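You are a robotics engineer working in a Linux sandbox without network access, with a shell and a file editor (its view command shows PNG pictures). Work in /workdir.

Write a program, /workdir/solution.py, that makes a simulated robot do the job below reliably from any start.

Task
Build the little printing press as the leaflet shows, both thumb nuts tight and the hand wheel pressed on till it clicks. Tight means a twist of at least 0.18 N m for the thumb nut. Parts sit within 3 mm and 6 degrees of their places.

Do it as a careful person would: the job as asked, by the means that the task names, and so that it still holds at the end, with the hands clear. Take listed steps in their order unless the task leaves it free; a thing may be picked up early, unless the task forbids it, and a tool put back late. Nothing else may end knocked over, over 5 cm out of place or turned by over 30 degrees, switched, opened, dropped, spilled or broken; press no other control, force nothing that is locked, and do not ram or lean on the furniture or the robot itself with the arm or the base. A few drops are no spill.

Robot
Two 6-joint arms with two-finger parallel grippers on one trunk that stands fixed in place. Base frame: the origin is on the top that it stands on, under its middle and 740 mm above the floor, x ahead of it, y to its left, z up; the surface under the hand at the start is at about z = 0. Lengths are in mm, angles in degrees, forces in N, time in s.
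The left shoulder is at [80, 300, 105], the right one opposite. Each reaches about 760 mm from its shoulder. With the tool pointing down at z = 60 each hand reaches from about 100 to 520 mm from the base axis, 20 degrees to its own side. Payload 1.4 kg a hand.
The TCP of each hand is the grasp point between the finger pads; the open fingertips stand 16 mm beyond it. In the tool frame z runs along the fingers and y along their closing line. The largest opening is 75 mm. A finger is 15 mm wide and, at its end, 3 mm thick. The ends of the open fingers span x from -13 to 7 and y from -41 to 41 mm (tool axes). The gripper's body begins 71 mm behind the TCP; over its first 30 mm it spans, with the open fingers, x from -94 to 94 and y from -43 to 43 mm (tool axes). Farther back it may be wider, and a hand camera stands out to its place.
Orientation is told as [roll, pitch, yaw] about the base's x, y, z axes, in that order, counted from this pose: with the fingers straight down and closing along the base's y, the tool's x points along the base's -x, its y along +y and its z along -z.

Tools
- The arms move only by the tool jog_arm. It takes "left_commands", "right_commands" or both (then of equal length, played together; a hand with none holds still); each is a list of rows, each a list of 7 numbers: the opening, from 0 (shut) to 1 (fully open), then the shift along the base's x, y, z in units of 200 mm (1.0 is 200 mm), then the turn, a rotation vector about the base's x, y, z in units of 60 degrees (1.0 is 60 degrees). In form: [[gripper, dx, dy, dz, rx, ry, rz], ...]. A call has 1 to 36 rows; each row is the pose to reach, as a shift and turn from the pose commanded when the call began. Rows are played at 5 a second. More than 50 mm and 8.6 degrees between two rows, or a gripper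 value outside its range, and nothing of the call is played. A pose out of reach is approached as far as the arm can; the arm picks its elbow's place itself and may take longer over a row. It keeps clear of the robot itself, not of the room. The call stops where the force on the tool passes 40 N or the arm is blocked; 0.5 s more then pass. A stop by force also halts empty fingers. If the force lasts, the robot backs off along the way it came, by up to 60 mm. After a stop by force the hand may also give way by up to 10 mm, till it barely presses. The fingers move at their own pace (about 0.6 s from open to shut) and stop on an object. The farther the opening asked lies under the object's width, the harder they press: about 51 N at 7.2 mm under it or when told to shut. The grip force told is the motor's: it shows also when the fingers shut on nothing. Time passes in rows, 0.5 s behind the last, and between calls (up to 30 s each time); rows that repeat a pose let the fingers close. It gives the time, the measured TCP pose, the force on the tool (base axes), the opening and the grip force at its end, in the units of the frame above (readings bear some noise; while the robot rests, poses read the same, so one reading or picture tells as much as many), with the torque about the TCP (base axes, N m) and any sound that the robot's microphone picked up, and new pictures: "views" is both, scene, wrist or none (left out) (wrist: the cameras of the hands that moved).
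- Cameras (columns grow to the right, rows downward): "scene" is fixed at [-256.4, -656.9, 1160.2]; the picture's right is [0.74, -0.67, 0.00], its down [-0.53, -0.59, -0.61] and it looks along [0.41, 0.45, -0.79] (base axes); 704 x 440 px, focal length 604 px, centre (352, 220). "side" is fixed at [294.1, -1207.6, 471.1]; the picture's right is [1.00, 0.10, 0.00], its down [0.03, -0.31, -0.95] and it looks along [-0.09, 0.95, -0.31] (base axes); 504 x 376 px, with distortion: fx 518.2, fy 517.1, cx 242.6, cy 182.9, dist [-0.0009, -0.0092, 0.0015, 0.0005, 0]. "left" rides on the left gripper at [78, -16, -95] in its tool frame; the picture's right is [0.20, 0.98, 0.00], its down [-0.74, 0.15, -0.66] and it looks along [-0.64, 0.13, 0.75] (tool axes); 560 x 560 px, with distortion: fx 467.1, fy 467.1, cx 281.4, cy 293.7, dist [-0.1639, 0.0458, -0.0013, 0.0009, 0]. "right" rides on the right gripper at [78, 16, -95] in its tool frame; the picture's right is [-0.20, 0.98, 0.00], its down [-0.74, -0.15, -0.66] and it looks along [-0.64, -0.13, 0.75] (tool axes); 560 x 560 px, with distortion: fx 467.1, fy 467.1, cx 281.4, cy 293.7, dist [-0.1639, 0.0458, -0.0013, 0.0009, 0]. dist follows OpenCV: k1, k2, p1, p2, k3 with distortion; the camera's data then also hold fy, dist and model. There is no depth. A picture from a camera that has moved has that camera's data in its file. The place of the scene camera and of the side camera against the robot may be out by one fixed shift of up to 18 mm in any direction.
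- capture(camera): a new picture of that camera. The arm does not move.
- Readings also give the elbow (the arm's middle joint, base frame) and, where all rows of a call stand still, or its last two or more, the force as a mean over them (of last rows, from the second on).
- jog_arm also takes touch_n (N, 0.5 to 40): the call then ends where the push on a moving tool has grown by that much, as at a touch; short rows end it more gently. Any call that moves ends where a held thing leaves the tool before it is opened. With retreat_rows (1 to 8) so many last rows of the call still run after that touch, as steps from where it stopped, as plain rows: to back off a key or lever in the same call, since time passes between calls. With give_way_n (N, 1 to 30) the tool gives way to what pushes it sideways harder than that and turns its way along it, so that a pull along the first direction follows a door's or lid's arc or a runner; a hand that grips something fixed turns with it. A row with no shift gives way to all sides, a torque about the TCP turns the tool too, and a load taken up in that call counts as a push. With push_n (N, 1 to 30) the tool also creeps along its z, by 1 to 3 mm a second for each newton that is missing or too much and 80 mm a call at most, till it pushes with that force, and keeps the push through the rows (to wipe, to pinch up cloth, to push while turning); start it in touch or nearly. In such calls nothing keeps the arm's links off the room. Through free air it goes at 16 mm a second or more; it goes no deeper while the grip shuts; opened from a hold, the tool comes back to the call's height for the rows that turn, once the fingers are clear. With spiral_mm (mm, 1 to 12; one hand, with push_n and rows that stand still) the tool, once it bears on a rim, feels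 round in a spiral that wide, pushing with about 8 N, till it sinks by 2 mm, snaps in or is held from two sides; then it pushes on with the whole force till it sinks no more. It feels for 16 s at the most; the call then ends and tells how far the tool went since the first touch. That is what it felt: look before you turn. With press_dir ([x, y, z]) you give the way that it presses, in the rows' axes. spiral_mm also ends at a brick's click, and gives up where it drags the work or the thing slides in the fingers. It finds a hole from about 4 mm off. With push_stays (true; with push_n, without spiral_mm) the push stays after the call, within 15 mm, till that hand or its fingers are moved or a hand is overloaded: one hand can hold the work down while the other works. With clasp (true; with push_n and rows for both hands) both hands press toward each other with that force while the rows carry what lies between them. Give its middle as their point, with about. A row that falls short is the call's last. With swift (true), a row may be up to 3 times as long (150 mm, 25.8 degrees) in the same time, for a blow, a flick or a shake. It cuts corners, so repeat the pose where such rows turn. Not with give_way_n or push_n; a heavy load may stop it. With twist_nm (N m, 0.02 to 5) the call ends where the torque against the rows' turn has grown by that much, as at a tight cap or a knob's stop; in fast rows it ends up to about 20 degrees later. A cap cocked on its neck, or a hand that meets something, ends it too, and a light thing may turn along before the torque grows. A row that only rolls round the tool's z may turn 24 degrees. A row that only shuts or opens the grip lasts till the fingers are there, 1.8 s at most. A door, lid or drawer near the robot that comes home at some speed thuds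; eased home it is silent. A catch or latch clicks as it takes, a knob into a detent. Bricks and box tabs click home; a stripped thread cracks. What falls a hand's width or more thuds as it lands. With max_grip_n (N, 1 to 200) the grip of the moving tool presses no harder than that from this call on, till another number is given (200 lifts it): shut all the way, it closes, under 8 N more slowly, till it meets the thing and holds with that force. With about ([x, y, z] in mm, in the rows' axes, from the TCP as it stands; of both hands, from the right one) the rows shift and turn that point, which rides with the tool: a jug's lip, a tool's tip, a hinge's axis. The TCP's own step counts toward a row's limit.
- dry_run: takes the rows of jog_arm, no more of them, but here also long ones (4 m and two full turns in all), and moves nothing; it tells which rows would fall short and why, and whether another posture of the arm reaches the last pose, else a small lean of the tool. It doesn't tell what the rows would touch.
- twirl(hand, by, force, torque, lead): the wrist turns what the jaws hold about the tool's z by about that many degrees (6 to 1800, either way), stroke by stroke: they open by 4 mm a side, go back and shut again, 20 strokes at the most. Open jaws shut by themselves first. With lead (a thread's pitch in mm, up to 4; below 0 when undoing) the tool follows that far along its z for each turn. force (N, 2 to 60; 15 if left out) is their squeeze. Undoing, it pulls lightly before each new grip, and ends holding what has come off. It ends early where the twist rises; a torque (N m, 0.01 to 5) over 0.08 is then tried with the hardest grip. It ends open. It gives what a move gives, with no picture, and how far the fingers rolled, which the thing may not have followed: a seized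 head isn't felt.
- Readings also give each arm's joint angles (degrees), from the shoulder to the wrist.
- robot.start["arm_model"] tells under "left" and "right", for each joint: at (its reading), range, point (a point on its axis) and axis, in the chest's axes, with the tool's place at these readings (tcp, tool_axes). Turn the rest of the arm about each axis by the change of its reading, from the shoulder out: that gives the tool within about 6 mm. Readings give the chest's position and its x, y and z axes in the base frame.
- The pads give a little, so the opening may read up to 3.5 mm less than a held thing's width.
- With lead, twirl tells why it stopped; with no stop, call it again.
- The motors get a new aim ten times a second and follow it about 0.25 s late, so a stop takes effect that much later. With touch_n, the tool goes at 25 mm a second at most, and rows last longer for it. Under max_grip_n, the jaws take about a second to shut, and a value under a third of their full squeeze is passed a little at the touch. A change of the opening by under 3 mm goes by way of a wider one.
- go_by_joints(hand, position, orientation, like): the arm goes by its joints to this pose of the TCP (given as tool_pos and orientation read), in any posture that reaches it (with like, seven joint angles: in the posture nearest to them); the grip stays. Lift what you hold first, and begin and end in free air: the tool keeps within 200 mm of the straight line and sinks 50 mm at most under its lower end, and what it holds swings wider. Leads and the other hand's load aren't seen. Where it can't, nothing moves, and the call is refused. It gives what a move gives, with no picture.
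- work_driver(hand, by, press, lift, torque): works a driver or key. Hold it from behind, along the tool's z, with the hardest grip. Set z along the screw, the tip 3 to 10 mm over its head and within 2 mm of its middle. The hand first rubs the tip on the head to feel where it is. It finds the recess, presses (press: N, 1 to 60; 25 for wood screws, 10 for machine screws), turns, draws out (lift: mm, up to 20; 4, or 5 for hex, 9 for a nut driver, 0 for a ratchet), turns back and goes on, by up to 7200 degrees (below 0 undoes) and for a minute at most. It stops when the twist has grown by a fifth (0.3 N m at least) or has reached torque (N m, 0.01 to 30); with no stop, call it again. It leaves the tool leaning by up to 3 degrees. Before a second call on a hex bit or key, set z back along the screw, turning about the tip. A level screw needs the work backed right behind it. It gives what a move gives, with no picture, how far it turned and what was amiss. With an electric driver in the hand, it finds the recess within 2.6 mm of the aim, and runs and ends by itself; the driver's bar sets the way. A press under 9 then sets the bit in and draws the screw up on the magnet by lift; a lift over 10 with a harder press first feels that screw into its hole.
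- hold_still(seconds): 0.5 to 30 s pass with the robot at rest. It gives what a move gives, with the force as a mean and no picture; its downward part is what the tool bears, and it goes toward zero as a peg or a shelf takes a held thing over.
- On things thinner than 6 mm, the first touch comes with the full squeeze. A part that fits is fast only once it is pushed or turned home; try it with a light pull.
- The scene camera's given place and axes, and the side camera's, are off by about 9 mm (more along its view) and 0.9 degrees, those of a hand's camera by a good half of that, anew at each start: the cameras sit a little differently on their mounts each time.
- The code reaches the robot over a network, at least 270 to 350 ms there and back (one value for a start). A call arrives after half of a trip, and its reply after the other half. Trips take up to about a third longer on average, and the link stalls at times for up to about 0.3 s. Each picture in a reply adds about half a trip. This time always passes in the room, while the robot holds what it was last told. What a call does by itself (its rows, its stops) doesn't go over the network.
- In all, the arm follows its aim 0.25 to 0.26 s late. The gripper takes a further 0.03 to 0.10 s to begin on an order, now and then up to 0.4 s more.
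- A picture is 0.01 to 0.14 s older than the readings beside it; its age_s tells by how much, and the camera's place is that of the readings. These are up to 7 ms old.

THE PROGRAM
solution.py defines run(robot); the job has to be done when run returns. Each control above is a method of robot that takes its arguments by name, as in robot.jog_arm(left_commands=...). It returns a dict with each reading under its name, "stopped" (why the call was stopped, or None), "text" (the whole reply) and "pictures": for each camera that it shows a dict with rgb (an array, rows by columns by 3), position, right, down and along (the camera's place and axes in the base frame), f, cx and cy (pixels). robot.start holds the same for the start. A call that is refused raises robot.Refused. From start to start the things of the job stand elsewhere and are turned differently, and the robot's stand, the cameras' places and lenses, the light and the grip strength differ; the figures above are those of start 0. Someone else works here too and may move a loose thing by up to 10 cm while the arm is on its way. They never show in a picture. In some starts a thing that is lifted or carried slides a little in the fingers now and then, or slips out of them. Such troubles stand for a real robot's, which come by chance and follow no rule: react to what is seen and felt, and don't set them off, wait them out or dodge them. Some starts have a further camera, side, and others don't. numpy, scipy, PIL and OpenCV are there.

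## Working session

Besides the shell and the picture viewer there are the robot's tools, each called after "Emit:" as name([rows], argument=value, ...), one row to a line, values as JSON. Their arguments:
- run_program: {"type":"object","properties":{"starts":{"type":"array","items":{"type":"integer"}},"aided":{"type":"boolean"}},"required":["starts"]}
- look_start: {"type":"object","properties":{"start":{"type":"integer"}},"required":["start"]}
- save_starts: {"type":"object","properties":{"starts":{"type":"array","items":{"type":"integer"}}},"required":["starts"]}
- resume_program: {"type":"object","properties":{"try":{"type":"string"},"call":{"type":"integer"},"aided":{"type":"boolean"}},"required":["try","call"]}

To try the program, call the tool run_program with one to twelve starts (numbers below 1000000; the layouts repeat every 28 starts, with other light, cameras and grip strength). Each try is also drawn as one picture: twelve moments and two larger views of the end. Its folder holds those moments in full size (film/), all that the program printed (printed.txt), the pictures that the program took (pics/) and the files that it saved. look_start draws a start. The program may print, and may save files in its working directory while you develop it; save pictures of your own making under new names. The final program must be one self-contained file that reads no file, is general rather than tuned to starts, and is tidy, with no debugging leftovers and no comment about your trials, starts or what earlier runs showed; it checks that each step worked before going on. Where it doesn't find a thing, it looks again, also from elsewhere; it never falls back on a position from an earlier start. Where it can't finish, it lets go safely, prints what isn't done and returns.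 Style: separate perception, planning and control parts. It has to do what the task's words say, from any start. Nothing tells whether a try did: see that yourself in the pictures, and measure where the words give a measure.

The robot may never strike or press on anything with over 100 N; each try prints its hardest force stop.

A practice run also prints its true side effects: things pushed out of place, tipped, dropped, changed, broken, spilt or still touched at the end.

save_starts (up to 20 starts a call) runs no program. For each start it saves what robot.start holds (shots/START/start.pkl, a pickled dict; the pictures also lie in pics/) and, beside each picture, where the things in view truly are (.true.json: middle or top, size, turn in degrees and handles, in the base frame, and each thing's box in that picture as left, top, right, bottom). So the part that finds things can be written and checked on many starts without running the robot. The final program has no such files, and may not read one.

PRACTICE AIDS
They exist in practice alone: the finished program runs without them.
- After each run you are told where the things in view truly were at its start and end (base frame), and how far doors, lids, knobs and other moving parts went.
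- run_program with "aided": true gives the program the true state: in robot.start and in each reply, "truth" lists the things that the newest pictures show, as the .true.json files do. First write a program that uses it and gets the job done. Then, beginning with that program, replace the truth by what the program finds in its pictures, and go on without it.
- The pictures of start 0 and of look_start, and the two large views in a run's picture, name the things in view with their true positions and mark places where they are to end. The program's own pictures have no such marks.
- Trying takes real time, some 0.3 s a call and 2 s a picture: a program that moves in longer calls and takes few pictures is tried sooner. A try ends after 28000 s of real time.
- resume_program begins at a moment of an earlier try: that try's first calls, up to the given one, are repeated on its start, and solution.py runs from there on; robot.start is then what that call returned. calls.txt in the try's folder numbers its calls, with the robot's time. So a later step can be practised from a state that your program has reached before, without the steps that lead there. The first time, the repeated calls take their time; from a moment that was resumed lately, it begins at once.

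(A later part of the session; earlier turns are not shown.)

```bash
cd /workdir; cat src/p40_fitting.py src/p55_finding.py
```

```text
# =============================================================================
# PERCEPTION: fitting solid models to the edges in pictures
# =============================================================================

@dataclass
class Outline:
    """The points of a model's edges that a picture should show."""
    points: np.ndarray
    pixels: np.ndarray
    normal: np.ndarray
    slopes: np.ndarray
    contour: np.ndarray


def outline(shape, t, picture, creases=True):
    """The visible edge points of a shape at pose t, and how its shift and turn move them across the edge."""
    eye = apply(inverse(t), picture.pose[:3, 3])
    view = unit(eye - shape.points)
    f1, f2, along = ((view * v).sum(1) for v in (shape.n1, shape.n2, shape.tangent))
    facing = (f1 * f2 < 0) | (shape.crease & creases & (np.minimum(f1, f2) > 0))
    chosen = np.flatnonzero(facing & (np.abs(along) < 0.97))
    points, tangent, n1, n2 = shape.points[chosen], shape.tangent[chosen], shape.n1[chosen], shape.n2[chosen]
    view, contour = view[chosen], (f1 * f2 < 0)[chosen]
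    across = unit(np.cross(tangent, view))
    across *= np.where((across * (n1 + n2)).sum(1) < 0, -1.0, 1.0)[:, None]
    rounded = np.where(contour[:, None], across, unit(n1 + n2)) - (n1 + n2) / (1 + (n1 * n2).sum(1))[:, None]
    world = apply(t, points + shape.bevel[chosen, None] * rounded)
    across, tangent = across @ t[:3, :3].T, tangent @ t[:3, :3].T
    pixels, ahead, aside = picture.project(np.stack([world, world + 0.1 * tangent, world + 0.1 * across]))
    normal = unit((ahead - pixels) @ [[0, 1], [-1, 0]])
    scale = ((aside - pixels) * normal).sum(1) * 10
    normal, scale = normal * np.sign(scale)[:, None], np.abs(scale)
    keep = np.flatnonzero(picture.frames(pixels, 4))
    keep = keep[~shape.hides(eye, points[keep], -0.15)]
    keep = keep[~picture.hides(world[keep], but=(shape, t))]
    slopes = np.c_[across, np.cross(world - t[:3, 3], across)] * scale[:, None]
    return Outline(world[keep], pixels[keep], normal[keep], slopes[keep], contour[keep])


def edge_peaks(picture, line, reach):
    """The three clearest edges across each outline point: their offsets (pixels) and strengths (0 to 1)."""
    step = 0.5 if reach < 5 else 1.0
    offsets = np.arange(-reach - 1.5 * step, reach + 2 * step, step)
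    across = line.pixels[:, None] + offsets[:, None] * line.normal[:, None]
    along = (line.normal @ [[0, 1], [-1, 0]])[:, None]
    profile = sum(sample(picture.smooth, across + d * along) for d in (-1.5, 0, 1.5)) / 3
    change = np.diff(profile, axis=1) / step
    grey = change.mean(2, keepdims=True)
    level = profile.mean((1, 2))[:, None] + 20
    strength = np.sqrt(grey[..., 0] ** 2 + 3 * ((change - grey) ** 2).sum(2)) / level
    before, here, after = strength[:, :-2], strength[:, 1:-1], strength[:, 2:]
    place = (offsets[1:-2] + step / 2) + step * (after - before) / np.maximum(2 * (2 * here - before - after), 1e-9)
    clear = np.where((here > before) & (here >= after), np.maximum(here - 0.008, 0), 0)
    best = np.argsort(-clear, axis=1)[:, :3]
    clear = np.take_along_axis(clear, best, 1)
    worth = clear / (clear + 0.015) * np.sqrt(clear / (clear[:, :1] + 1e-9))
    return np.where(clear > 0, np.take_along_axis(place, best, 1), 0.0), worth


@dataclass
class Fit:
    """A fitted pose, the share of its outline that the pictures bear out, and how many outline points they show."""
    pose: np.ndarray
    score: float = 0.0
    support: int = 0
    in_doubt: bool = False


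def belief(spread, frame=np.eye(4)):
    """The information of standard deviations (mm, degrees) along and about the axes of a frame."""
    axes = np.kron(np.eye(2), frame[:3, :3])
    return axes @ np.diag((np.asarray(spread, float) * RADIANS) ** -2.0) @ axes.T


def fit_shape(shape, guess, pictures, prior, reaches=(10, 6, 3, 2), expected=None):
    """Fits a shape's pose to the pictures; the prior is about the expected pose, else about the guess."""
    expected = guess if expected is None else expected
    t, result = guess, Fit(guess)
    for reach in reaches:
        lines = [(p, outline(shape, t, p)) for p in pictures]
        lines = [(p, line) for p, line in lines if len(line.points) > 3]
        if not lines:
            return Fit(t)
        offsets, worth = (np.vstack(a) for a in zip(*[edge_peaks(p, line, reach) for p, line in lines]))
        slopes = np.vstack([line.slopes for _, line in lines])
        trust = np.concatenate([np.where(line.contour, 1.0, 0.4) for _, line in lines])
        density = min(1.0, 150 * len(lines) / len(slopes))
        step, pull = np.zeros(6), prior @ difference(t, expected)
        for width in reach * np.array([0.8, 0.6, 0.45, 0.35, 0.3]):
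            miss = offsets - (slopes @ step)[:, None]
            chance = worth * np.exp(-0.5 * (miss / width) ** 2)
            chance *= (trust / (chance.sum(1) + 0.25))[:, None] * density / (0.3 + width) ** 2
            information = (slopes.T * chance.sum(1)) @ slopes + prior
            step = np.linalg.solve(information, slopes.T @ (chance * offsets).sum(1) + pull)
        t = displaced(t, step)
        borne = (worth * np.exp(-0.5 * ((offsets - (slopes @ step)[:, None]) / 0.9) ** 2)).max(1)
        result = Fit(t, float(borne @ trust / trust.sum()), len(slopes))
    return result


def fit_around(shape, expected, pictures, prior, enough=0.62):
    """Fits from the expected pose and, unless that is borne out well, from starts spread around it."""
    best = fit_shape(shape, expected, pictures, prior)
    if best.score < enough:
        units = RADIANS * np.repeat([1, 2.5], 3)
        values, axes = np.linalg.eigh(np.linalg.inv(prior) / np.outer(units, units))
        for k, times in itertools.product((-1, -2, -3), (1.3, -1.3)):
            step = times * np.sqrt(values[k]) * axes[:, k] * units
            fit = fit_shape(shape, displaced(expected, step), pictures, prior, (14, 8, 4, 2), expected)
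            best = fit if fit.score > best.score + 0.02 else best
    return best


def fit_unless_moved(shape, expected, pictures, narrow, wide, enough=0.62):
    """Fits with a narrow prior, and with a wide one if that fails and the wide one does clearly better."""
    fit = fit_around(shape, expected, pictures, narrow, enough)
    moved = fit_around(shape, expected, pictures, wide) if fit.score < 0.5 else fit
    return moved if moved.score > fit.score + 0.08 else fit
# =============================================================================
# PERCEPTION: finding the board, the leaflet and the parts
# =============================================================================

BOARD_SIZE = np.array([540.0, 920.0])
LEAFLET_WIDTH = 420.0
LEAFLET = Shape([prism(1, [(-3, 0), (210, 0), (140, 270), (125, 270)], (-215, 215))], step=5000)
NAME_PLATE = np.array([(x, -66.0, z) for x in range(-24, 25, 4) for z in (4, 8)])
ORIENTATIONS = 8
FOUND, WELL_SEEN, SURELY_FOUND = 0.4, 0.42, 0.6


def agreed(pictures, image_of, points, share):
    """What the pictures show at some points: the value that this share of the free views stays under, or NaN."""
    layers = np.full((len(pictures),) + points.shape[:-1], np.nan, np.float32)
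    for layer, picture in zip(layers, pictures):
        pixels, offsets = picture.project(points), picture.pose[:3, 3] - points
        free = picture.sees(pixels) & (unit(offsets)[..., 2] > 0.4) & (np.linalg.norm(offsets, axis=-1) < 750)
        free[free] = ~picture.hides(points[free], 3.0)
        if free.any():
            layer[free] = sample(image_of(picture), pixels[free])
    rank = share * np.maximum(np.isfinite(layers).sum(0) - 1, 0)
    return np.take_along_axis(np.sort(layers, axis=0), rank.astype(int)[None], 0)[0]


def find_board_and_leaflet(pictures):
    """The board's lowest and highest corner and the leaflet's foot, from the steps in the ground's brightness."""
    step = 2.5
    points = ground_points((0, -620), (860, 900), step)
    light = agreed(pictures, lambda p: p.log.mean(2), points, 0.5)
    rises = [np.nan_to_num(np.clip(ndimage.gaussian_filter1d(light, 0.8, axis, order=1), -0.08, 0.08)) for axis in (0, 1)]
    edges = np.zeros(light.shape)
    for axis, (length, half) in enumerate(zip(BOARD_SIZE[::-1], BOARD_SIZE / 2)):
        along = ndimage.uniform_filter1d(rises[axis], int(length / step), 1 - axis, mode="constant")
        edges += sum(s * ndimage.shift(along, -s * half / step * np.eye(2)[axis], order=1) for s in BOTH)
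    i, j = np.unravel_index(np.argmax(edges), edges.shape)
    centre = points[i, j, :2]
    foot = ndimage.uniform_filter1d(rises[0], int(LEAFLET_WIDTH / step), 1)
    foot[(np.abs(points[..., :2] - centre) > BOARD_SIZE / 2 - 40).any(-1)] = 0
    near = np.argmax(foot.max(1))
    return np.array([centre - BOARD_SIZE / 2, centre + BOARD_SIZE / 2]), points[near, np.argmax(foot[near])]


def find_side_wall(pictures, base, board):
    """How far to the left of an arm's base frame the table is free: up to the dark seam at the wall's foot."""
    step, edge = 4.0, apply(inverse(base), [[x, board[1, 1], 0] for x in board[:, 0]])[:, 1].max()
    points = apply(base, ground_points((150, edge + 20), (600, edge + 300), step)) * (1, 1, 0)
    rises = np.ma.masked_invalid(np.diff(agreed(pictures, lambda p: p.log.mean(2), points, 0.5)))
    seam = ndimage.gaussian_filter1d(np.ma.median(rises, 0).filled(0), 1.5, order=1)
    return edge + 20 + step * np.argmax(seam) * (seam.max() > 0.02)


def find_strips(pictures, board):
    """Points of the bare wooden strips on the board; specks of paint are too short to count."""
    step = 2.5
    points = ground_points(board[0] + 10, board[1] - 10, step)
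    warm = agreed(pictures, lambda p: (p.log - p.grey) @ (1, 0, -1), points, 0.5) > 0.3
    _, labels, stats, _ = cv2.connectedComponentsWithStats(np.uint8(warm))
    return points[warm & (stats[labels, 2:4].max(-1) * step > 18), :2]


def board_grey(pictures, board):
    points = ground_points(*board, 20).reshape(-1, 3)
    return np.median(np.vstack([sample(p.log, p.project(points[shown(p, points) > 0.3])) for p in pictures]), 0)


def paint_shares(picture, paint, pixels=...):
    """How much each pixel looks like a paint, from 0 to 1."""
    red, green, blue = np.moveaxis(np.log(picture.smooth[pixels] + 10) - picture.grey.astype(np.float32), -1, 0)
    red, blue, light = red - green, blue - green, (red + green + blue) / 3
    hues = dict(teal=ramp(-red, 0.1, 0.22), red=ramp(red, 0.4, 0.55), yellow=ramp(-blue, 0.42, 0.6))
    if paint in hues:
        return hues[paint]
    dark = ramp(-light, 0.22, 0.42)
    return (1 - np.max(list(hues.values()), 0)) * (dark if paint == "black" else 1 - dark)


def paint_match(kind, t, pictures):
    """The share of a placed part's main paint that the pictures bear out."""
    shares = [paint_shares(p, kind.colour, (p.silhouette(kind.shape, t, kind.colour) > 0) & ~p.blocked) for p in pictures]
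    return float(sum(s.sum() for s in shares) / (sum(len(s) for s in shares) + 1))


def gradients(picture):
    """The three entries of each pixel's structure tensor; a change of colour counts more than one of brightness."""
    layers = cv2.split(cv2.transform(picture.smooth, np.array([[1 / 3] * 3, [1.2, -1.2, 0], [0.7, 0.7, -1.4]])))
    level = 8 * (cv2.blur(layers[0], (9, 9)) + 20)
    u, v = (np.array([cv2.Sobel(layer, -1, *order) / level for layer in layers]) for order in ((1, 0), (0, 1)))
    return (u * u).sum(0), (u * v).sum(0), (v * v).sum(0)


def clutter(picture):
    """How much each pixel's surroundings hold unexplained edges of more than one direction, from 0 to 1."""
    uu, uv, vv = gradients(picture)
    v, u = np.mgrid[2:picture.height:5, 2:picture.width:5]
    known = picture.hides(picture.on_level(np.c_[u.ravel(), v.ravel()], BOARD_TOP), 3.0).reshape(u.shape)
    free = cv2.resize(np.float32(~known), uu.shape[::-1]) * ~picture.blocked
    limit = free * ramp(np.sqrt(uu + vv), 0.016, 0.045) / (uu + vv + 1e-9)
    uu, uv, vv = (cv2.GaussianBlur(g * limit, (0, 0), 10) for g in (uu, uv, vv))
    return ramp((uu + vv) / 2 - np.hypot((uu - vv) / 2, uv), 0, 0.12)


@lru_cache(maxsize=16)
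def oriented_edges(picture, reach):
    """For each pixel and direction: how clear an edge of that direction lies within so many pixels."""
    uu, uv, vv = gradients(picture)
    strength = np.maximum(np.sqrt(uu + vv) - 0.008, 0)
    worth = strength / (strength + 0.015) / (np.hypot(uu - vv, 2 * uv) + 1e-9)
    disc = cv2.getStructuringElement(cv2.MORPH_ELLIPSE, (2 * reach - 1,) * 2)
    layers = []
    for twice in np.arange(ORIENTATIONS) * 2 * np.pi / ORIENTATIONS:
        agreeing = np.maximum((uu - vv) * float(np.cos(twice)) + 2 * uv * float(np.sin(twice)), 0) * worth
        layers.append(cv2.GaussianBlur(cv2.dilate(agreeing, disc), (0, 0), 0.6 * reach))
    layers = np.dstack(layers)
    return (120 * (layers - 0.6 * layers.mean(2, keepdims=True))).astype(np.int8)


def best_views(pictures, points, count):
    """The pictures that show some points best, from different sides."""
    worth = np.array([shown(p, points).mean() for p in pictures])
    sides, chosen = unit([p.pose[:3, 3] - points.mean(0) for p in pictures]), []
    while len(chosen) < count and worth.max() > 0.03:
        k = int(np.argmax(worth))
        chosen.append(pictures[k])
        worth *= 1 - 0.6 * np.exp((sides @ sides[k] - 1) / 0.06)
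        worth[k] = 0
    return chosen


def resting_poses(kind, scene, centre, effort):
    """The poses at a point in which a part can lie: with effort 0 the usual way up, with 2 leaning on anything."""
    tilts = [np.eye(4)]
    if effort == 2:
        tilts = [turn(apply(turn(Z, a), X), 22 if kind.small else 7) for a in range(0, 360, 72)]
    elif kind.small and abs(scene.inside_board(centre)) < kind.radius:
        inward = [scene.inside_board(centre + axis) - scene.inside_board(centre - axis) for axis in (X, Y, Z)]
        tilts += [turn(np.cross(inward, Z) + 1e-6, a) for a in (20, 40)]
    poses, seen = [], np.zeros((1, 4, 4))
    for up, yaw in itertools.product(kind.ups if effort else kind.ups[:1], range(0, 360, 15 if kind.small else 6)):
        level = turn(Z, yaw) @ kind.standing(up)
        if np.abs(seen - level).max((1, 2)).min() > 0.05:
            seen = np.vstack([seen, level @ kind.symmetries])
            poses += [tilt @ level for tilt in tilts]
    return [pose(centre - [*apply(t, kind.middle)[:2], apply(t, kind.shape.corners)[:, 2].min()]) @ t for t in poses]


def outline_scores(shape, t, shifts, picture, tolerance):
    """How well a picture bears out a shape's contour after each of some shifts, and the weight of that."""
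    line = outline(shape, t, picture, creases=False)
    if len(line.points) < 8:
        return 0.0, 0.0
    picks = slice(0, None, len(line.points) // 60 + 1)
    reach = max(1, round(tolerance * picture.focal[0] / np.linalg.norm(picture.pose[:3, 3] - line.points.mean(0))))
    directions = np.round(np.arctan2(*line.normal[picks].T[::-1]) / np.pi * ORIENTATIONS).astype(int) % ORIENTATIONS
    pixels = picture.project(line.points[picks] + shifts[:, None])
    u, v = np.moveaxis(np.clip(pixels.round().astype(int), 0, [picture.width - 1, picture.height - 1]), -1, 0)
    return oriented_edges(picture, reach)[v, u, directions].mean(1) / 120, np.sqrt(len(line.points))


def refit(kind, t, pictures):
    """The fit of a part from a rough pose."""
    return fit_shape(kind.shape, t, pictures, belief((7, 7, 5, 8, 8, 10)), (6, 4, 3, 2) if kind.small else (16, 10, 6, 3, 2))


def rivals(kind, fit, pictures):
    """The fits, best first, in the other poses in which a part looks much the same."""
    fits = [refit(kind, fit.pose @ t, pictures) for t in kind.lookalikes]
    fits = [f for f in fits if max(gap(kind.nearest(f.pose, fit.pose), fit.pose)) > 8]
    return sorted(fits, key=lambda f: -f.score)


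def spot(kind, scene, centre, pictures, effort, without=()):
    """The pose of a part near a point that the pictures bear out best."""
    step, radius = (2.0, 12) if kind.small else (4.0, 28)
    centre = np.r_[centre[:2], scene.ground(centre)]
    views = best_views(pictures, centre + np.c_[circle(0.6 * kind.radius, sides=6), np.full(6, 12)], 5)
    across = np.arange(-radius, radius + 0.1, step)
    shifts, guesses = np.array(list(itertools.product(across, across, [0] if kind.small else [0, 8]))), []
    for t in resting_poses(kind, scene, centre, effort):
        scores = [outline_scores(kind.shape, t, shifts, p, 0.7 * step) for p in views[:3]]
        total = sum(score * weight for score, weight in scores) / (sum(weight for _, weight in scores) + 2)
        if np.ndim(total):
            guesses.append((total.max(), pose(shifts[np.argmax(total)]) @ t))
    others, best = Obstacles(scene.obstacles(without) + scene.feet, scene), Fit(pose(centre))
    for _, t in sorted(guesses, key=lambda guess: -guess[0])[:3 + 3 * effort]:
        fit = refit(kind, t, views)
        if fit.score > best.score and others.from_points(apply(fit.pose, kind.shape.skin), 1) > -4:
            best = fit
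    if best.score > FOUND:
        best = max([best] + rivals(kind, best, views), key=lambda fit: fit.score)
    best.score *= ramp(paint_match(kind, best.pose, views), 0.2, 0.5)
    return best


def settle_pose(thing, scene, pictures):
    """The best fit of a lying thing to close pictures, whichever way it may be turned."""
    kind = thing.kind
    fit = fit_around(kind.shape, thing.pose, pictures, belief((6, 6, 2.5, 5, 5, 10)))
    if kind is not FRAME:
        fit.score *= ramp(paint_match(kind, fit.pose, pictures), 0.2, 0.5)
    for effort, enough in ((1, 1.0 if kind.small or kind.lookalikes else SURELY_FOUND), (2, SURELY_FOUND)):
        if fit.score < enough:
            rival = spot(kind, scene, thing.middle, pictures, effort, [thing])
            fit = rival if rival.score > fit.score + 0.01 else fit
    for rival in rivals(kind, fit, pictures)[:1] if fit.score > WELL_SEEN else []:
        lead = abs(fit.score - rival.score)
        fit = replace(max(fit, rival, key=lambda f: f.score), in_doubt=lead < (0.07 if kind.small else 0.03))
    return fit


FRAME_STILL = belief((1, 1, 0.5, 0.15, 0.15, 0.5))


def standing_pose(frame, scene, pictures):
    """The best fit of the frame, which may have been pushed along the board."""
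    return fit_unless_moved(FRAME.shape, frame.pose, pictures, FRAME_STILL, belief((5, 5, 0.5, 0.15, 0.15, 3)), 0.5)


def frame_as_seen(scene, picture):
    """The fit of the frame to one picture, whose camera may point a little otherwise than is thought."""
    frame = scene.frame.pose
    fit = standing_pose(scene.frame, scene, [picture])
    if fit.score < 0.62:
        swings = carried(picture.pose, frame)
        turned = fit_around(FRAME.shape, frame, [picture], np.linalg.inv(np.linalg.inv(FRAME_STILL) + swings @ swings.T))
        fit = turned if turned.score > fit.score + 0.08 else fit
    return fit


def seated_pose(thing, scene, pictures):
    """The best fit of a thing in its seat or on the way there. The pictures are placed by the frame first."""
    fit = standing_pose(scene.frame, scene, pictures)
    if fit.score > FOUND:
        scene.place(scene.frame, fit.pose)
    kind, frame = thing.kind, scene.frame.pose
    for picture in pictures:
        picture.pose = frame @ inverse(frame_as_seen(scene, picture).pose) @ picture.pose

    def fit_at(height, spread):
        expected = frame @ pose(height * kind.way_out) @ thing.seat
        fit = fit_around(kind.shape, expected, pictures, belief(spread), 0.6 * (height == 0))
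        return replace(fit, score=fit.score * ramp(paint_match(kind, fit.pose, pictures), 0.1, 0.3))

    resting, loose = fit_at(0, (3, 3, 0.2, 0.3, 0.3, 3)), []
    for height in np.arange(0, kind.entry + 3, 5):
        if height < kind.leeway[2] or max(fit.score for fit in loose + [resting]) < SURELY_FOUND:
            loose.append(fit_at(height, [3] * 6))
    best = max(loose, key=lambda fit: fit.score)
    best = best if best.score > resting.score + 0.04 else resting
    return next((f for f in rivals(kind, best, pictures) if f.score > best.score + 0.04 > WELL_SEEN), best)


def name_plate_evidence(frame, pictures):
    """Above 0 if the pictures show the name plate where this pose of the frame has it, below 0 if not."""
    evidence = 0.0
    for picture, (sign, t) in itertools.product(pictures, ((1, frame), (-1, frame @ turn(Z, 180)))):
        points, toward_eye = apply(t, NAME_PLATE), picture.pose[:3, 3] - apply(t, NAME_PLATE[0])
        pixels = picture.project(points)
        free = picture.sees(pixels) & ~picture.hides(points, 2.0, (FRAME.shape, frame))
        if free.sum() > 8 and -toward_eye @ t[:3, 1] / (toward_eye @ toward_eye) * picture.focal[0] > 0.45:
            yellow, teal = (sample(paint_shares(picture, paint), pixels[free]).mean() for paint in ("yellow", "teal"))
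            evidence += sign * (yellow - teal)
    return evidence


def likely_places(kind, pictures, area, count):
    """The places in an area where the pictures show most of a part's paint, or of edges if it is pale."""
    step, pale = 4.0, kind.colour in ("steel", "white")
    points = ground_points(area[0] - kind.marks, area[1] + kind.marks, step, BOARD_TOP + 10)
    cue = agreed(pictures, lambda p: clutter(p) if pale else paint_shares(p, kind.colour), points, 0.35)
    cue = cv2.GaussianBlur(np.nan_to_num(cue), (0, 0), 0.45 * (kind.radius - kind.marks) / step)
    if kind.marks:
        ends = [ndimage.shift(cue, end, order=0) for end in circle(kind.marks / step, sides=72)]
        cue = np.minimum(ends[:36], ends[36:]).max(0)
    places = []
    while len(places) < count and cue.max() > 0.04:
        places.append(points[np.unravel_index(np.argmax(cue), cue.shape)])
        cue[np.linalg.norm(points - places[-1], axis=-1) < (22 if kind.small else 45)] = 0
    return places


def choose(candidates, wanted, least):
    """The best of some scored things that are wanted and lie apart."""
    chosen, wanted = [], list(wanted)
    for score, thing in sorted(candidates, key=lambda candidate: -candidate[0]):
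        apart = all(np.linalg.norm(thing.middle - other.middle) > 18 for other in chosen)
        if score > least and thing.kind in wanted and apart:
            wanted.remove(thing.kind)
            chosen.append(thing)
    return chosen


def find_parts(wanted, scene, pictures, area):
    """Adds to the scene those of the wanted parts that the pictures show in an area, and returns them."""
    found = []
    for kinds in SEARCH_ORDER:
        missing, candidates = [kind for kind in wanted if kind in kinds], []
        scene.cast_on(pictures)
        places = likely_places(kinds[0], pictures, area, 6 + 2 * len(missing)) if missing else []
        for effort, place in itertools.product(range(3), places):
            sure = choose(candidates, missing, SURELY_FOUND)
            if len(sure) < len(missing) and all(np.linalg.norm(t.middle - place) > t.kind.radius for t in sure):
                fits = [(kind, spot(kind, scene, place, pictures, effort)) for kind in kinds]
                candidates += [(fit.score, Thing(kind, fit.pose)) for kind, fit in fits]
                note("spot", place, effort, [(kind.name, round(fit.score, 2)) for kind, fit in fits])
        things = choose(candidates, missing, FOUND)
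        scene.things += things
        found += things
    return found
```

```bash
cd /workdir; cat src/p85_hands.py
```

```text
# =============================================================================
# CONTROL: taking, leaving and fitting parts
# =============================================================================

IN_HAND = (1.5, 0.4, 1.0, 0.7, 3.0, 0.7)        # how far a held part may be from where it is thought to be
SLID_IN_HAND = (6.0, 0.6, 5.0, 1.5, 12.0, 1.5)
TAP_FORCE = 2.2         # N
SEATING_FORCE = 2.5     # N
RUN_UP = 6.0
MOST_TAPS = 20
MOST_PRESS = 14.0       # N
TRIAL_PULL = 26.0       # how far the soft arm draws at a part to find out whether it is fast
NUT_TURNS = 6.0
SEATED = 0.18           # N m: the twist that shows a nut to have reached the bridge
TIGHT = 0.35            # N m: the twist that it is drawn to, well above the 0.18 asked for
TIGHT_LAG = 3.2         # degrees by which the soft wrist falls behind under that twist


def note(*words):
    pass


class Search:
    """Where to try next for an opening that was missed; each miss makes the places around it less likely."""

    def __init__(self, way_out, centre=0.0, doubt=1.2, window=0.6):
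        steps = np.arange(-3.6, 3.61, 0.18)
        offsets = np.array(list(itertools.product(steps, steps))) @ swing(Z, way_out)[:, :2].T
        self.places, self.window = centre + offsets, window
        self.chance = (1 + (offsets ** 2).sum(1) / doubt ** 2) ** -1.5

    def hits(self, aims):
        return np.exp(-(np.linalg.norm(self.places - aims[..., None, :], axis=-1) / self.window) ** 3)

    def next(self):
        return self.places[np.argmax(self.hits(self.places) @ self.chance)]

    def missed(self, aim):
        self.chance *= 1 - 0.85 * self.hits(aim)


class Hands(Workplace):
    """Single handlings of parts. Each is checked; a failed one ends in free air and raises Setback."""

    def __init__(self, robot):
        super().__init__(robot)
        self.failures = []

    @contextmanager
    def trying(self, handling):
        """Notes the tool's pose in a handling that ends in a setback, so that others are preferred from then on."""
        try:
            yield
        except Setback:
            self.failures.append(handling.tool)
            raise

    def as_read(self, arm, picture, t):
        """A pose seen in a picture that was just taken, as the arm's readings have it."""
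        return arm.tool @ inverse(picture.tool) @ t

    def sight_frame(self, arm, picture):
        fit = frame_as_seen(self.scene, picture)
        note("frame", fit.score, fit.support, difference(self.scene.frame.pose, fit.pose) / RADIANS)
        if fit.support > 60 and fit.score < 0.3:
            raise Setback("the frame is no longer where it was")
        return self.as_read(arm, picture, fit.pose)

    def see_load(self, arm, picture):
        """Measures how the held part sits in the fingers; one that cannot be made out counts as held askew."""
        load = arm.load
        kind, expected = load.thing.kind, picture.tool @ load.anchor
        if not arm.holding:
            raise Setback(f"the {kind.name} has slipped out of the fingers")
        if load.grasp.skew:
            return
        fit = fit_unless_moved(kind.shape, expected, [picture], *(belief(b, picture.tool) for b in (IN_HAND, SLID_IN_HAND)))
        note("in hand", fit.score, fit.support, difference(load.pose, inverse(picture.tool) @ fit.pose) / RADIANS, arm.opening)
        if abs(arm.opening - load.grasp.width + 1) > 4.5 or (fit.support > 30 and fit.score < 0.3):
            load.grasp = replace(load.grasp, skew=True)
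        else:
            load.pose = inverse(picture.tool) @ kind.nearest(fit.pose, expected)
            distance, angle = gap(load.pose @ pose(kind.middle), load.anchor @ pose(kind.middle))
            load.anchor = load.pose if distance > 2.5 or angle > 4 else load.anchor

    def close_on(self, arm, tool, grasp):
        for back, tolerance in ((18, 1.5), (0, 1.0)):
            arm.line(tool @ shift(z=-back))
            arm.settle(tolerance)
            if gap(arm.tool, arm.aim)[0] > 4:
                raise Setback("the fingers have met something on their way")
        arm.set_opening(0)
        note("closed", arm.opening, grasp.width, difference(tool, arm.tool) / RADIANS)
        if abs(arm.opening - grasp.width + 1) > (15 if grasp.skew else 4.5):
            raise Setback("the fingers did not close on the part")

    def grip(self, thing, handling, opening):
        """Comes to a part, looks at it once more and closes the fingers on it."""
        arm, kind, grasp = handling.arm, thing.kind, handling.grasp
        arm.set_opening(opening)
        self.go(arm, within_reach(arm, handling.tool @ shift(z=-BACK_OFF)))
        picture = self.look(arm)
        fit = fit_shape(kind.shape, thing.pose, [picture], belief((1.2, 1.2, 0.4, 0.7, 0.7, 2)))
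        note("pregrasp", fit.score, fit.support, difference(thing.pose, fit.pose) / RADIANS)
        if fit.support > 30 and fit.score < 0.35:
            raise Setback(f"the {kind.name} is no longer where it was")
        correction = self.as_read(arm, picture, kind.nearest(fit.pose, thing.pose)) @ inverse(thing.pose)
        try:
            self.close_on(arm, correction @ handling.tool, grasp)
        except Setback:
            self.let_go(arm, opening)
            raise
        arm.load, thing.lying = Load(thing, grasp, inverse(grasp.tool), inverse(grasp.tool)), False

    def take(self, thing, handling, opening):
        """Grips a part and draws it clear of the ground, or out of the frame."""
        arm, kind = handling.arm, thing.kind
        self.grip(thing, handling, opening)
        if thing.seat is None:
            arm.draw(45 * Z)
        elif not self.pull_out(arm, kind.entry + HOVER):
            self.let_go(arm, opening)
            raise Setback(f"the {kind.name} is stuck")
        thing.seat = None
        arm.settle(4)
        self.see_load(arm, self.look(arm))

    def slide_home(self, arm):
        """Slides a gripped flat part that lies a little off its seat to where it belongs, without lifting it."""
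        kind, home, slack = arm.load.thing.kind, self.scene.home(arm.load.thing), arm.bias
        for _ in range(4):
            picture = self.look(arm)
            self.see_load(arm, picture)
            now = arm.tool @ arm.load.pose
            goal = kind.nearest(self.sight_frame(arm, picture) @ home, now)
            (start, end), angle = (apply(t, kind.middle)[:2] for t in (now, goal)), heading(goal @ inverse(now))
            note("slide", end - start, angle)
            if np.linalg.norm(end - start) < 0.7 and abs(angle) < 1.5:
                break
            arm.line(shift(*end) @ turn(Z, angle) @ shift(*-start) @ arm.tool, speed=0.1)
            arm.settle(0.5, apply(arm.load.pose, kind.middle))
        arm.bias = slack

    def push_home(self, arm):
        """Presses down a gripped part that has stopped short of its seat."""
        thing = arm.load.thing
        down = shift(z=-self.scene.misfit(thing)[0][2]) @ arm.tool
        arm.press(down, apply(arm.load.pose, thing.kind.middle), -2 * SEATING_FORCE * Z)

    def pull_out(self, arm, distance):
        """Draws the held part out of the frame the way it went in; False if it is fast."""
        out, start = self.scene.frame.pose[:3, :3] @ arm.load.thing.kind.way_out, arm.tool
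        arm.draw(TRIAL_PULL * out)
        note("pull", (arm.aim - arm.tool)[:3, 3] @ out)
        if (arm.aim - arm.tool)[:3, 3] @ out > TRIAL_PULL / 2:
            arm.line(start)
            return False
        arm.draw(max(distance - TRIAL_PULL, 0) * out + APPROACH * Z)
        return True

    def let_go(self, arm, opening, way=None):
        """Opens the fingers and draws them back, along the tool unless a way is given."""
        if arm.load:
            arm.load.thing.pose, arm.load.thing.lying = arm.tool @ arm.load.pose, True
        arm.load = None
        arm.line(arm.tool)
        arm.set_opening(opening)
        arm.rest, arm.bias = arm.sent, np.zeros(6)
        arm.draw(-BACK_OFF * arm.tool[:3, 2] if way is None else way)

    def leave(self, handling):
        """Sets the held part down at a free place."""
        arm, load = handling.arm, handling.arm.load
        self.go(arm, within_reach(arm, shift(z=BACK_OFF) @ handling.tool))
        self.see_load(arm, self.look(arm))
        tool = handling.part @ inverse(load.pose)
        tool = shift(z=max(0.0, self.scene.ground(tool[:3, 3]) + 0.5 - lowest_point(tool, arm.opening))) @ tool
        arm.line(shift(z=5) @ tool)
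        arm.settle(1.5)
        arm.line(shift(z=-2) @ tool, speed=0.1)
        self.let_go(arm, min(load.grasp.width + 14, MAX_OPENING))

    def note_losses(self):
        """Finds out whether the hands still hold their parts; a lost one is to be sought under the hand."""
        for arm in self.arms:
            if arm.load:
                arm.set_opening(0)
                if not arm.holding:
                    thing = arm.load.thing
                    thing.pose, thing.seat = shift(*arm.tool[:2, 3], BOARD_TOP) @ thing.kind.standing(Z), None
                    arm.load = None

    def tighten(self, nut):
        """Runs a nut down its stud and draws it tight."""
        seat = self.scene.frame.pose @ nut.seat
        strokes = plan_strokes([Room(arm, self.scene, [nut], arm.other.parking) for arm in self.arms], seat)
        if strokes is None:
            raise Setback("neither arm can turn the thumb nut")
        arm = strokes.arm
        note("strokes", arm.hand, strokes.angle, angle_between(strokes.tool[:3, 2], -Z))
        arm.set_opening(TURNING_OPENING)
        self.go(arm, within_reach(arm, shift(z=35) @ seat @ strokes.tool))
        axis = self.sight_frame(arm, self.look(arm)) @ nut.seat
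        turning = Turning(arm, axis, shift(z=1) @ axis @ strokes.tool, strokes.angle)
        try:
            arm.line(turning.tool)
            arm.settle()
            arm.set_opening(0)
            turning.tighten(self.scene.misfit(nut)[0][2])
        finally:
            self.let_go(arm, TURNING_OPENING, 30 * Z)


class Fitting:
    """Brings a held part to its seat, steering by the frame as the hand's own camera sees it."""

    def __init__(self, hands, handling):
        self.hands, self.arm, self.load, self.table = hands, handling.arm, handling.arm.load, handling.table
        self.kind, self.frame = self.load.thing.kind, hands.scene.frame.pose
        self.seat = inverse(self.frame) @ handling.part

    @property
    def pivot(self):
        return apply(self.load.pose, self.kind.nose)

    @property
    def out(self):
        return self.frame[:3, :3] @ self.kind.way_out

    @property
    def grasp_at_seat(self):
        return self.seat @ inverse(self.load.pose), self.load.grasp.width

    def tool_at(self, height, aside=0.0):
        tool = self.frame @ pose(height * self.kind.way_out + aside) @ self.seat @ inverse(self.load.pose)
        return eased(self.arm, tool, self.pivot, np.arange(0, MOST_LEAN + 2, 0.5))

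    def position(self):
        """The part's distance from its seat, and its offset across the way there."""
        part = inverse(self.frame) @ self.arm.tool @ self.load.pose
        offset = apply(part, self.kind.nose) - apply(self.seat, self.kind.nose)
        height = float(offset @ self.kind.way_out)
        return height, offset - height * self.kind.way_out

    def hover(self, height, aside=0.0, tolerance=1.0):
        self.arm.line(self.tool_at(height, aside))
        self.arm.settle(tolerance, self.pivot)

    def sight(self):
        picture = self.hands.look(self.arm)
        self.hands.see_load(self.arm, picture)
        if self.load.grasp.skew or np.isinf(self.table.cost(*self.grasp_at_seat, held=True)):
            raise Setback(f"the {self.kind.name} has slid too far in the fingers")
        self.frame = self.hands.sight_frame(self.arm, picture)

    def tap(self, aside, level):
        """Presses the part lightly against the opening; returns its position then."""
        arm, kind = self.arm, self.kind
        ready = self.tool_at(level + (5 if kind is WHEEL else 3), aside)
        arm.line(pose(RUN_UP * self.out) @ ready, ready)
        arm.settle(0.8, self.pivot, RUN_UP * self.out)
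        softness = arm.compliance(self.pivot, self.out)
        arm.press(self.tool_at(level - 3, aside), self.pivot, -(TAP_FORCE + (kind.sink - 3) / softness) * self.out)
        note("tap", aside, round(softness, 1), round(self.position()[0] - level, 1), self.position()[1])
        return self.position()

    def enter(self):
        """Taps around the expected place until the part sinks into its close fit."""
        search, level, drift = Search(self.kind.way_out), self.kind.close_fit, np.zeros(3)
        if self.kind is NUT:
            (low, place), (level, _) = sorted((self.tap(3 * s * X, level) for s in BOTH), key=lambda tap: tap[0])
            search = Search(Z, place) if low < level - self.kind.sink else search
        for count in range(1, MOST_TAPS + 1):
            aim = search.next()
            height, offset = self.tap(aim - drift, level)
            if height < level - self.kind.sink:
                return offset
            search.missed(offset)
            drift = np.clip(drift + 0.3 * (offset - aim), -2.5, 2.5)
            if count % 4 == 0:
                self.hover(self.kind.close_fit + HOVER)
                self.sight()
        raise Setback(f"the {self.kind.name} does not go in")

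    def lower(self, aside):
        """Goes down to the seat, or as near as the hand can; an unguided part is set right on the way."""
        height = min(self.table.release(*self.grasp_at_seat)[0], self.kind.drop + SPARE_DROP)
        if self.kind.guided:
            force = SEATING_FORCE * (height == 0)
            self.arm.press(self.tool_at(height or -1.5, aside), self.pivot, -force * self.out, 0.15)
            return
        self.hover(height + HOVER)
        self.sight()
        aside = np.zeros(3)
        for _ in range(3):
            self.hover(height or 3, aside, 0.6)
            if height == 0:
                self.arm.line(self.tool_at(-2, aside), speed=0.1)
            note("set", aside, *self.position())
            reached, offset = self.position()
            if np.linalg.norm(offset) < 0.8 or reached > height + 4:
                break
            aside = np.clip(aside - 0.6 * offset, -2.5, 2.5)

    def start_thread(self, aside):
        axis = pose(apply(self.arm.tool, self.pivot))
        Turning(self.arm, axis, self.arm.tool, FIRST_STROKE).turn(FIRST_STROKE, 3, SEATED, 5)

    def press_on(self, aside):
        """Presses harder and harder until the part clicks."""
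        arm, force = self.arm, 0.0
        arm.line(self.tool_at(0, aside), speed=0.1)
        home, push = arm.rest, arm.push(self.pivot, -self.out)
        while not arm.clicked and force < MOST_PRESS:
            arm.follow([home + push * f for f in force + np.arange(0.5, 2.1, 0.5)])
            force += 2
            note("press", force, *self.position(), arm.heard)
        arm.follow([home + push * f for f in np.arange(force, -0.1, -1.0)])
        if not arm.clicked:
            raise Setback(f"the {self.kind.name} does not click")

    def back_out(self):
        """Takes the part back into free air; False if it is fast."""
        short = self.kind.entry + HOVER - self.position()[0]
        if short > HOVER + 1:
            return self.hands.pull_out(self.arm, short)
        self.arm.draw(max(short, 0) * self.out + APPROACH * Z)
        return True

    def release(self):
        height, thing = self.position()[0], self.load.thing
        note("release", *self.position())
        way = None if self.kind is WHEEL else (self.kind.entry + 20 - height) * self.out
        self.hands.let_go(self.arm, self.table.widest(*self.grasp_at_seat), way)
        thing.pose, thing.seat = self.hands.scene.frame.pose @ self.seat, self.table.seat

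    def carry_out(self):
        """Fits the part and lets it go. After a setback it is drawn out again, unless it is fast or gone."""
        arm, kind = self.arm, self.kind
        self.hands.go(arm, within_reach(arm, shift(z=APPROACH) @ self.tool_at(kind.entry + HOVER)))
        self.sight()
        arm.heard.clear()
        try:
            for height in sorted({kind.entry, kind.close_fit or kind.entry}, reverse=True):
                self.hover(height + HOVER)
                self.sight()
            aside = self.enter() if kind.close_fit else np.zeros(3)
            {NUT: self.start_thread, WHEEL: self.press_on}.get(kind, self.lower)(aside)
        except Setback:
            arm.set_opening(0)
            if arm.holding and not arm.clicked and self.back_out():
                raise
        self.release()


class Turning:
    """Turns a nut on its stud with strokes about the stud's axis, along which the tool need not lie."""

    def __init__(self, arm, axis, tool, stroke):
        self.arm, self.axis, self.tool, self.stroke = arm, axis, tool, stroke
        self.turned, self.lower = 0.0, 0.0

    @property
    def angle(self):
        return wrap(-heading(self.arm.tool @ inverse(self.tool)) - self.stroke / 2) + self.stroke / 2

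    def postures(self, end, degrees_per_row, press=0.0):
        start = self.angle
        pace = np.convolve(np.ones(int(abs(end - start) / degrees_per_row) + 1), [1, 1])
        angles = start + (end - start) * np.cumsum(pace) / pace.sum()
        tools = [shift(z=-press - self.lower) @ clockwise(self.axis, a) @ self.tool for a in angles]
        return [within_limits(self.arm.calibration.joints(t), 0.3) for t in tools]

    def turn(self, most, degrees_per_row, torque, press=0.0):
        """Turns on within the stroke; False if the torque was reached."""
        start, end = self.angle, min(self.angle + most, self.stroke)
        free = self.arm.follow(self.postures(end, degrees_per_row, press), twist_nm=torque) and self.angle > end - TIGHT_LAG
        self.turned += self.angle - start
        note("turn", self.turned, torque, free, (apply(self.arm.tool @ inverse(self.tool), self.axis[:3, 3]) - self.axis[:3, 3]).round(1))
        return free

    def grip_anew(self):
        """Opens, goes back to where a stroke begins and shuts; learns how far friction leaves the hand too high."""
        here, back = self.postures(self.angle, 1)[-1:], self.postures(0, 7.8)
        wide = TURNING_OPENING / MAX_OPENING
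        self.arm.follow(here * 2 + back + back[-1:] * 4, [0.0] + [wide] * (len(back) + 3) + [0.0] * 2)
        self.lower = float(np.clip(self.lower + 0.6 * (self.arm.tool[2, 3] - self.tool[2, 3]), -5, 7))

    def tighten(self, height):
        """Runs the nut down from a height, then turns slowly until it resists in two grips, one after the other."""
        creep, stops, left = 0.0, 0, 360 * height
        while stops < 2:
            if self.angle > self.stroke - 8:
                self.grip_anew()
            if abs(self.arm.opening - NUT.grips[0].width + 1) > 3.5:
                raise Setback("the thumb nut is not between the fingers")
            if self.turned > left + 720:
                raise Setback("the thumb nut does not get tight")
            before = self.turned
            if creep <= 0:
                near = self.turned + self.stroke > left - 360
                creep, stops = (0.0 if self.turn(360, 5.0 if near else 7.5, SEATED, 2.0) else 60.0), 0
            elif self.turn(20, 1.2, TIGHT):
                creep -= max(self.turned - before, 1.0)
            else:
                creep, stops = 40.0, stops + 1
                if stops < 2:
                    self.grip_anew()


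def describe(h):
    return None
```

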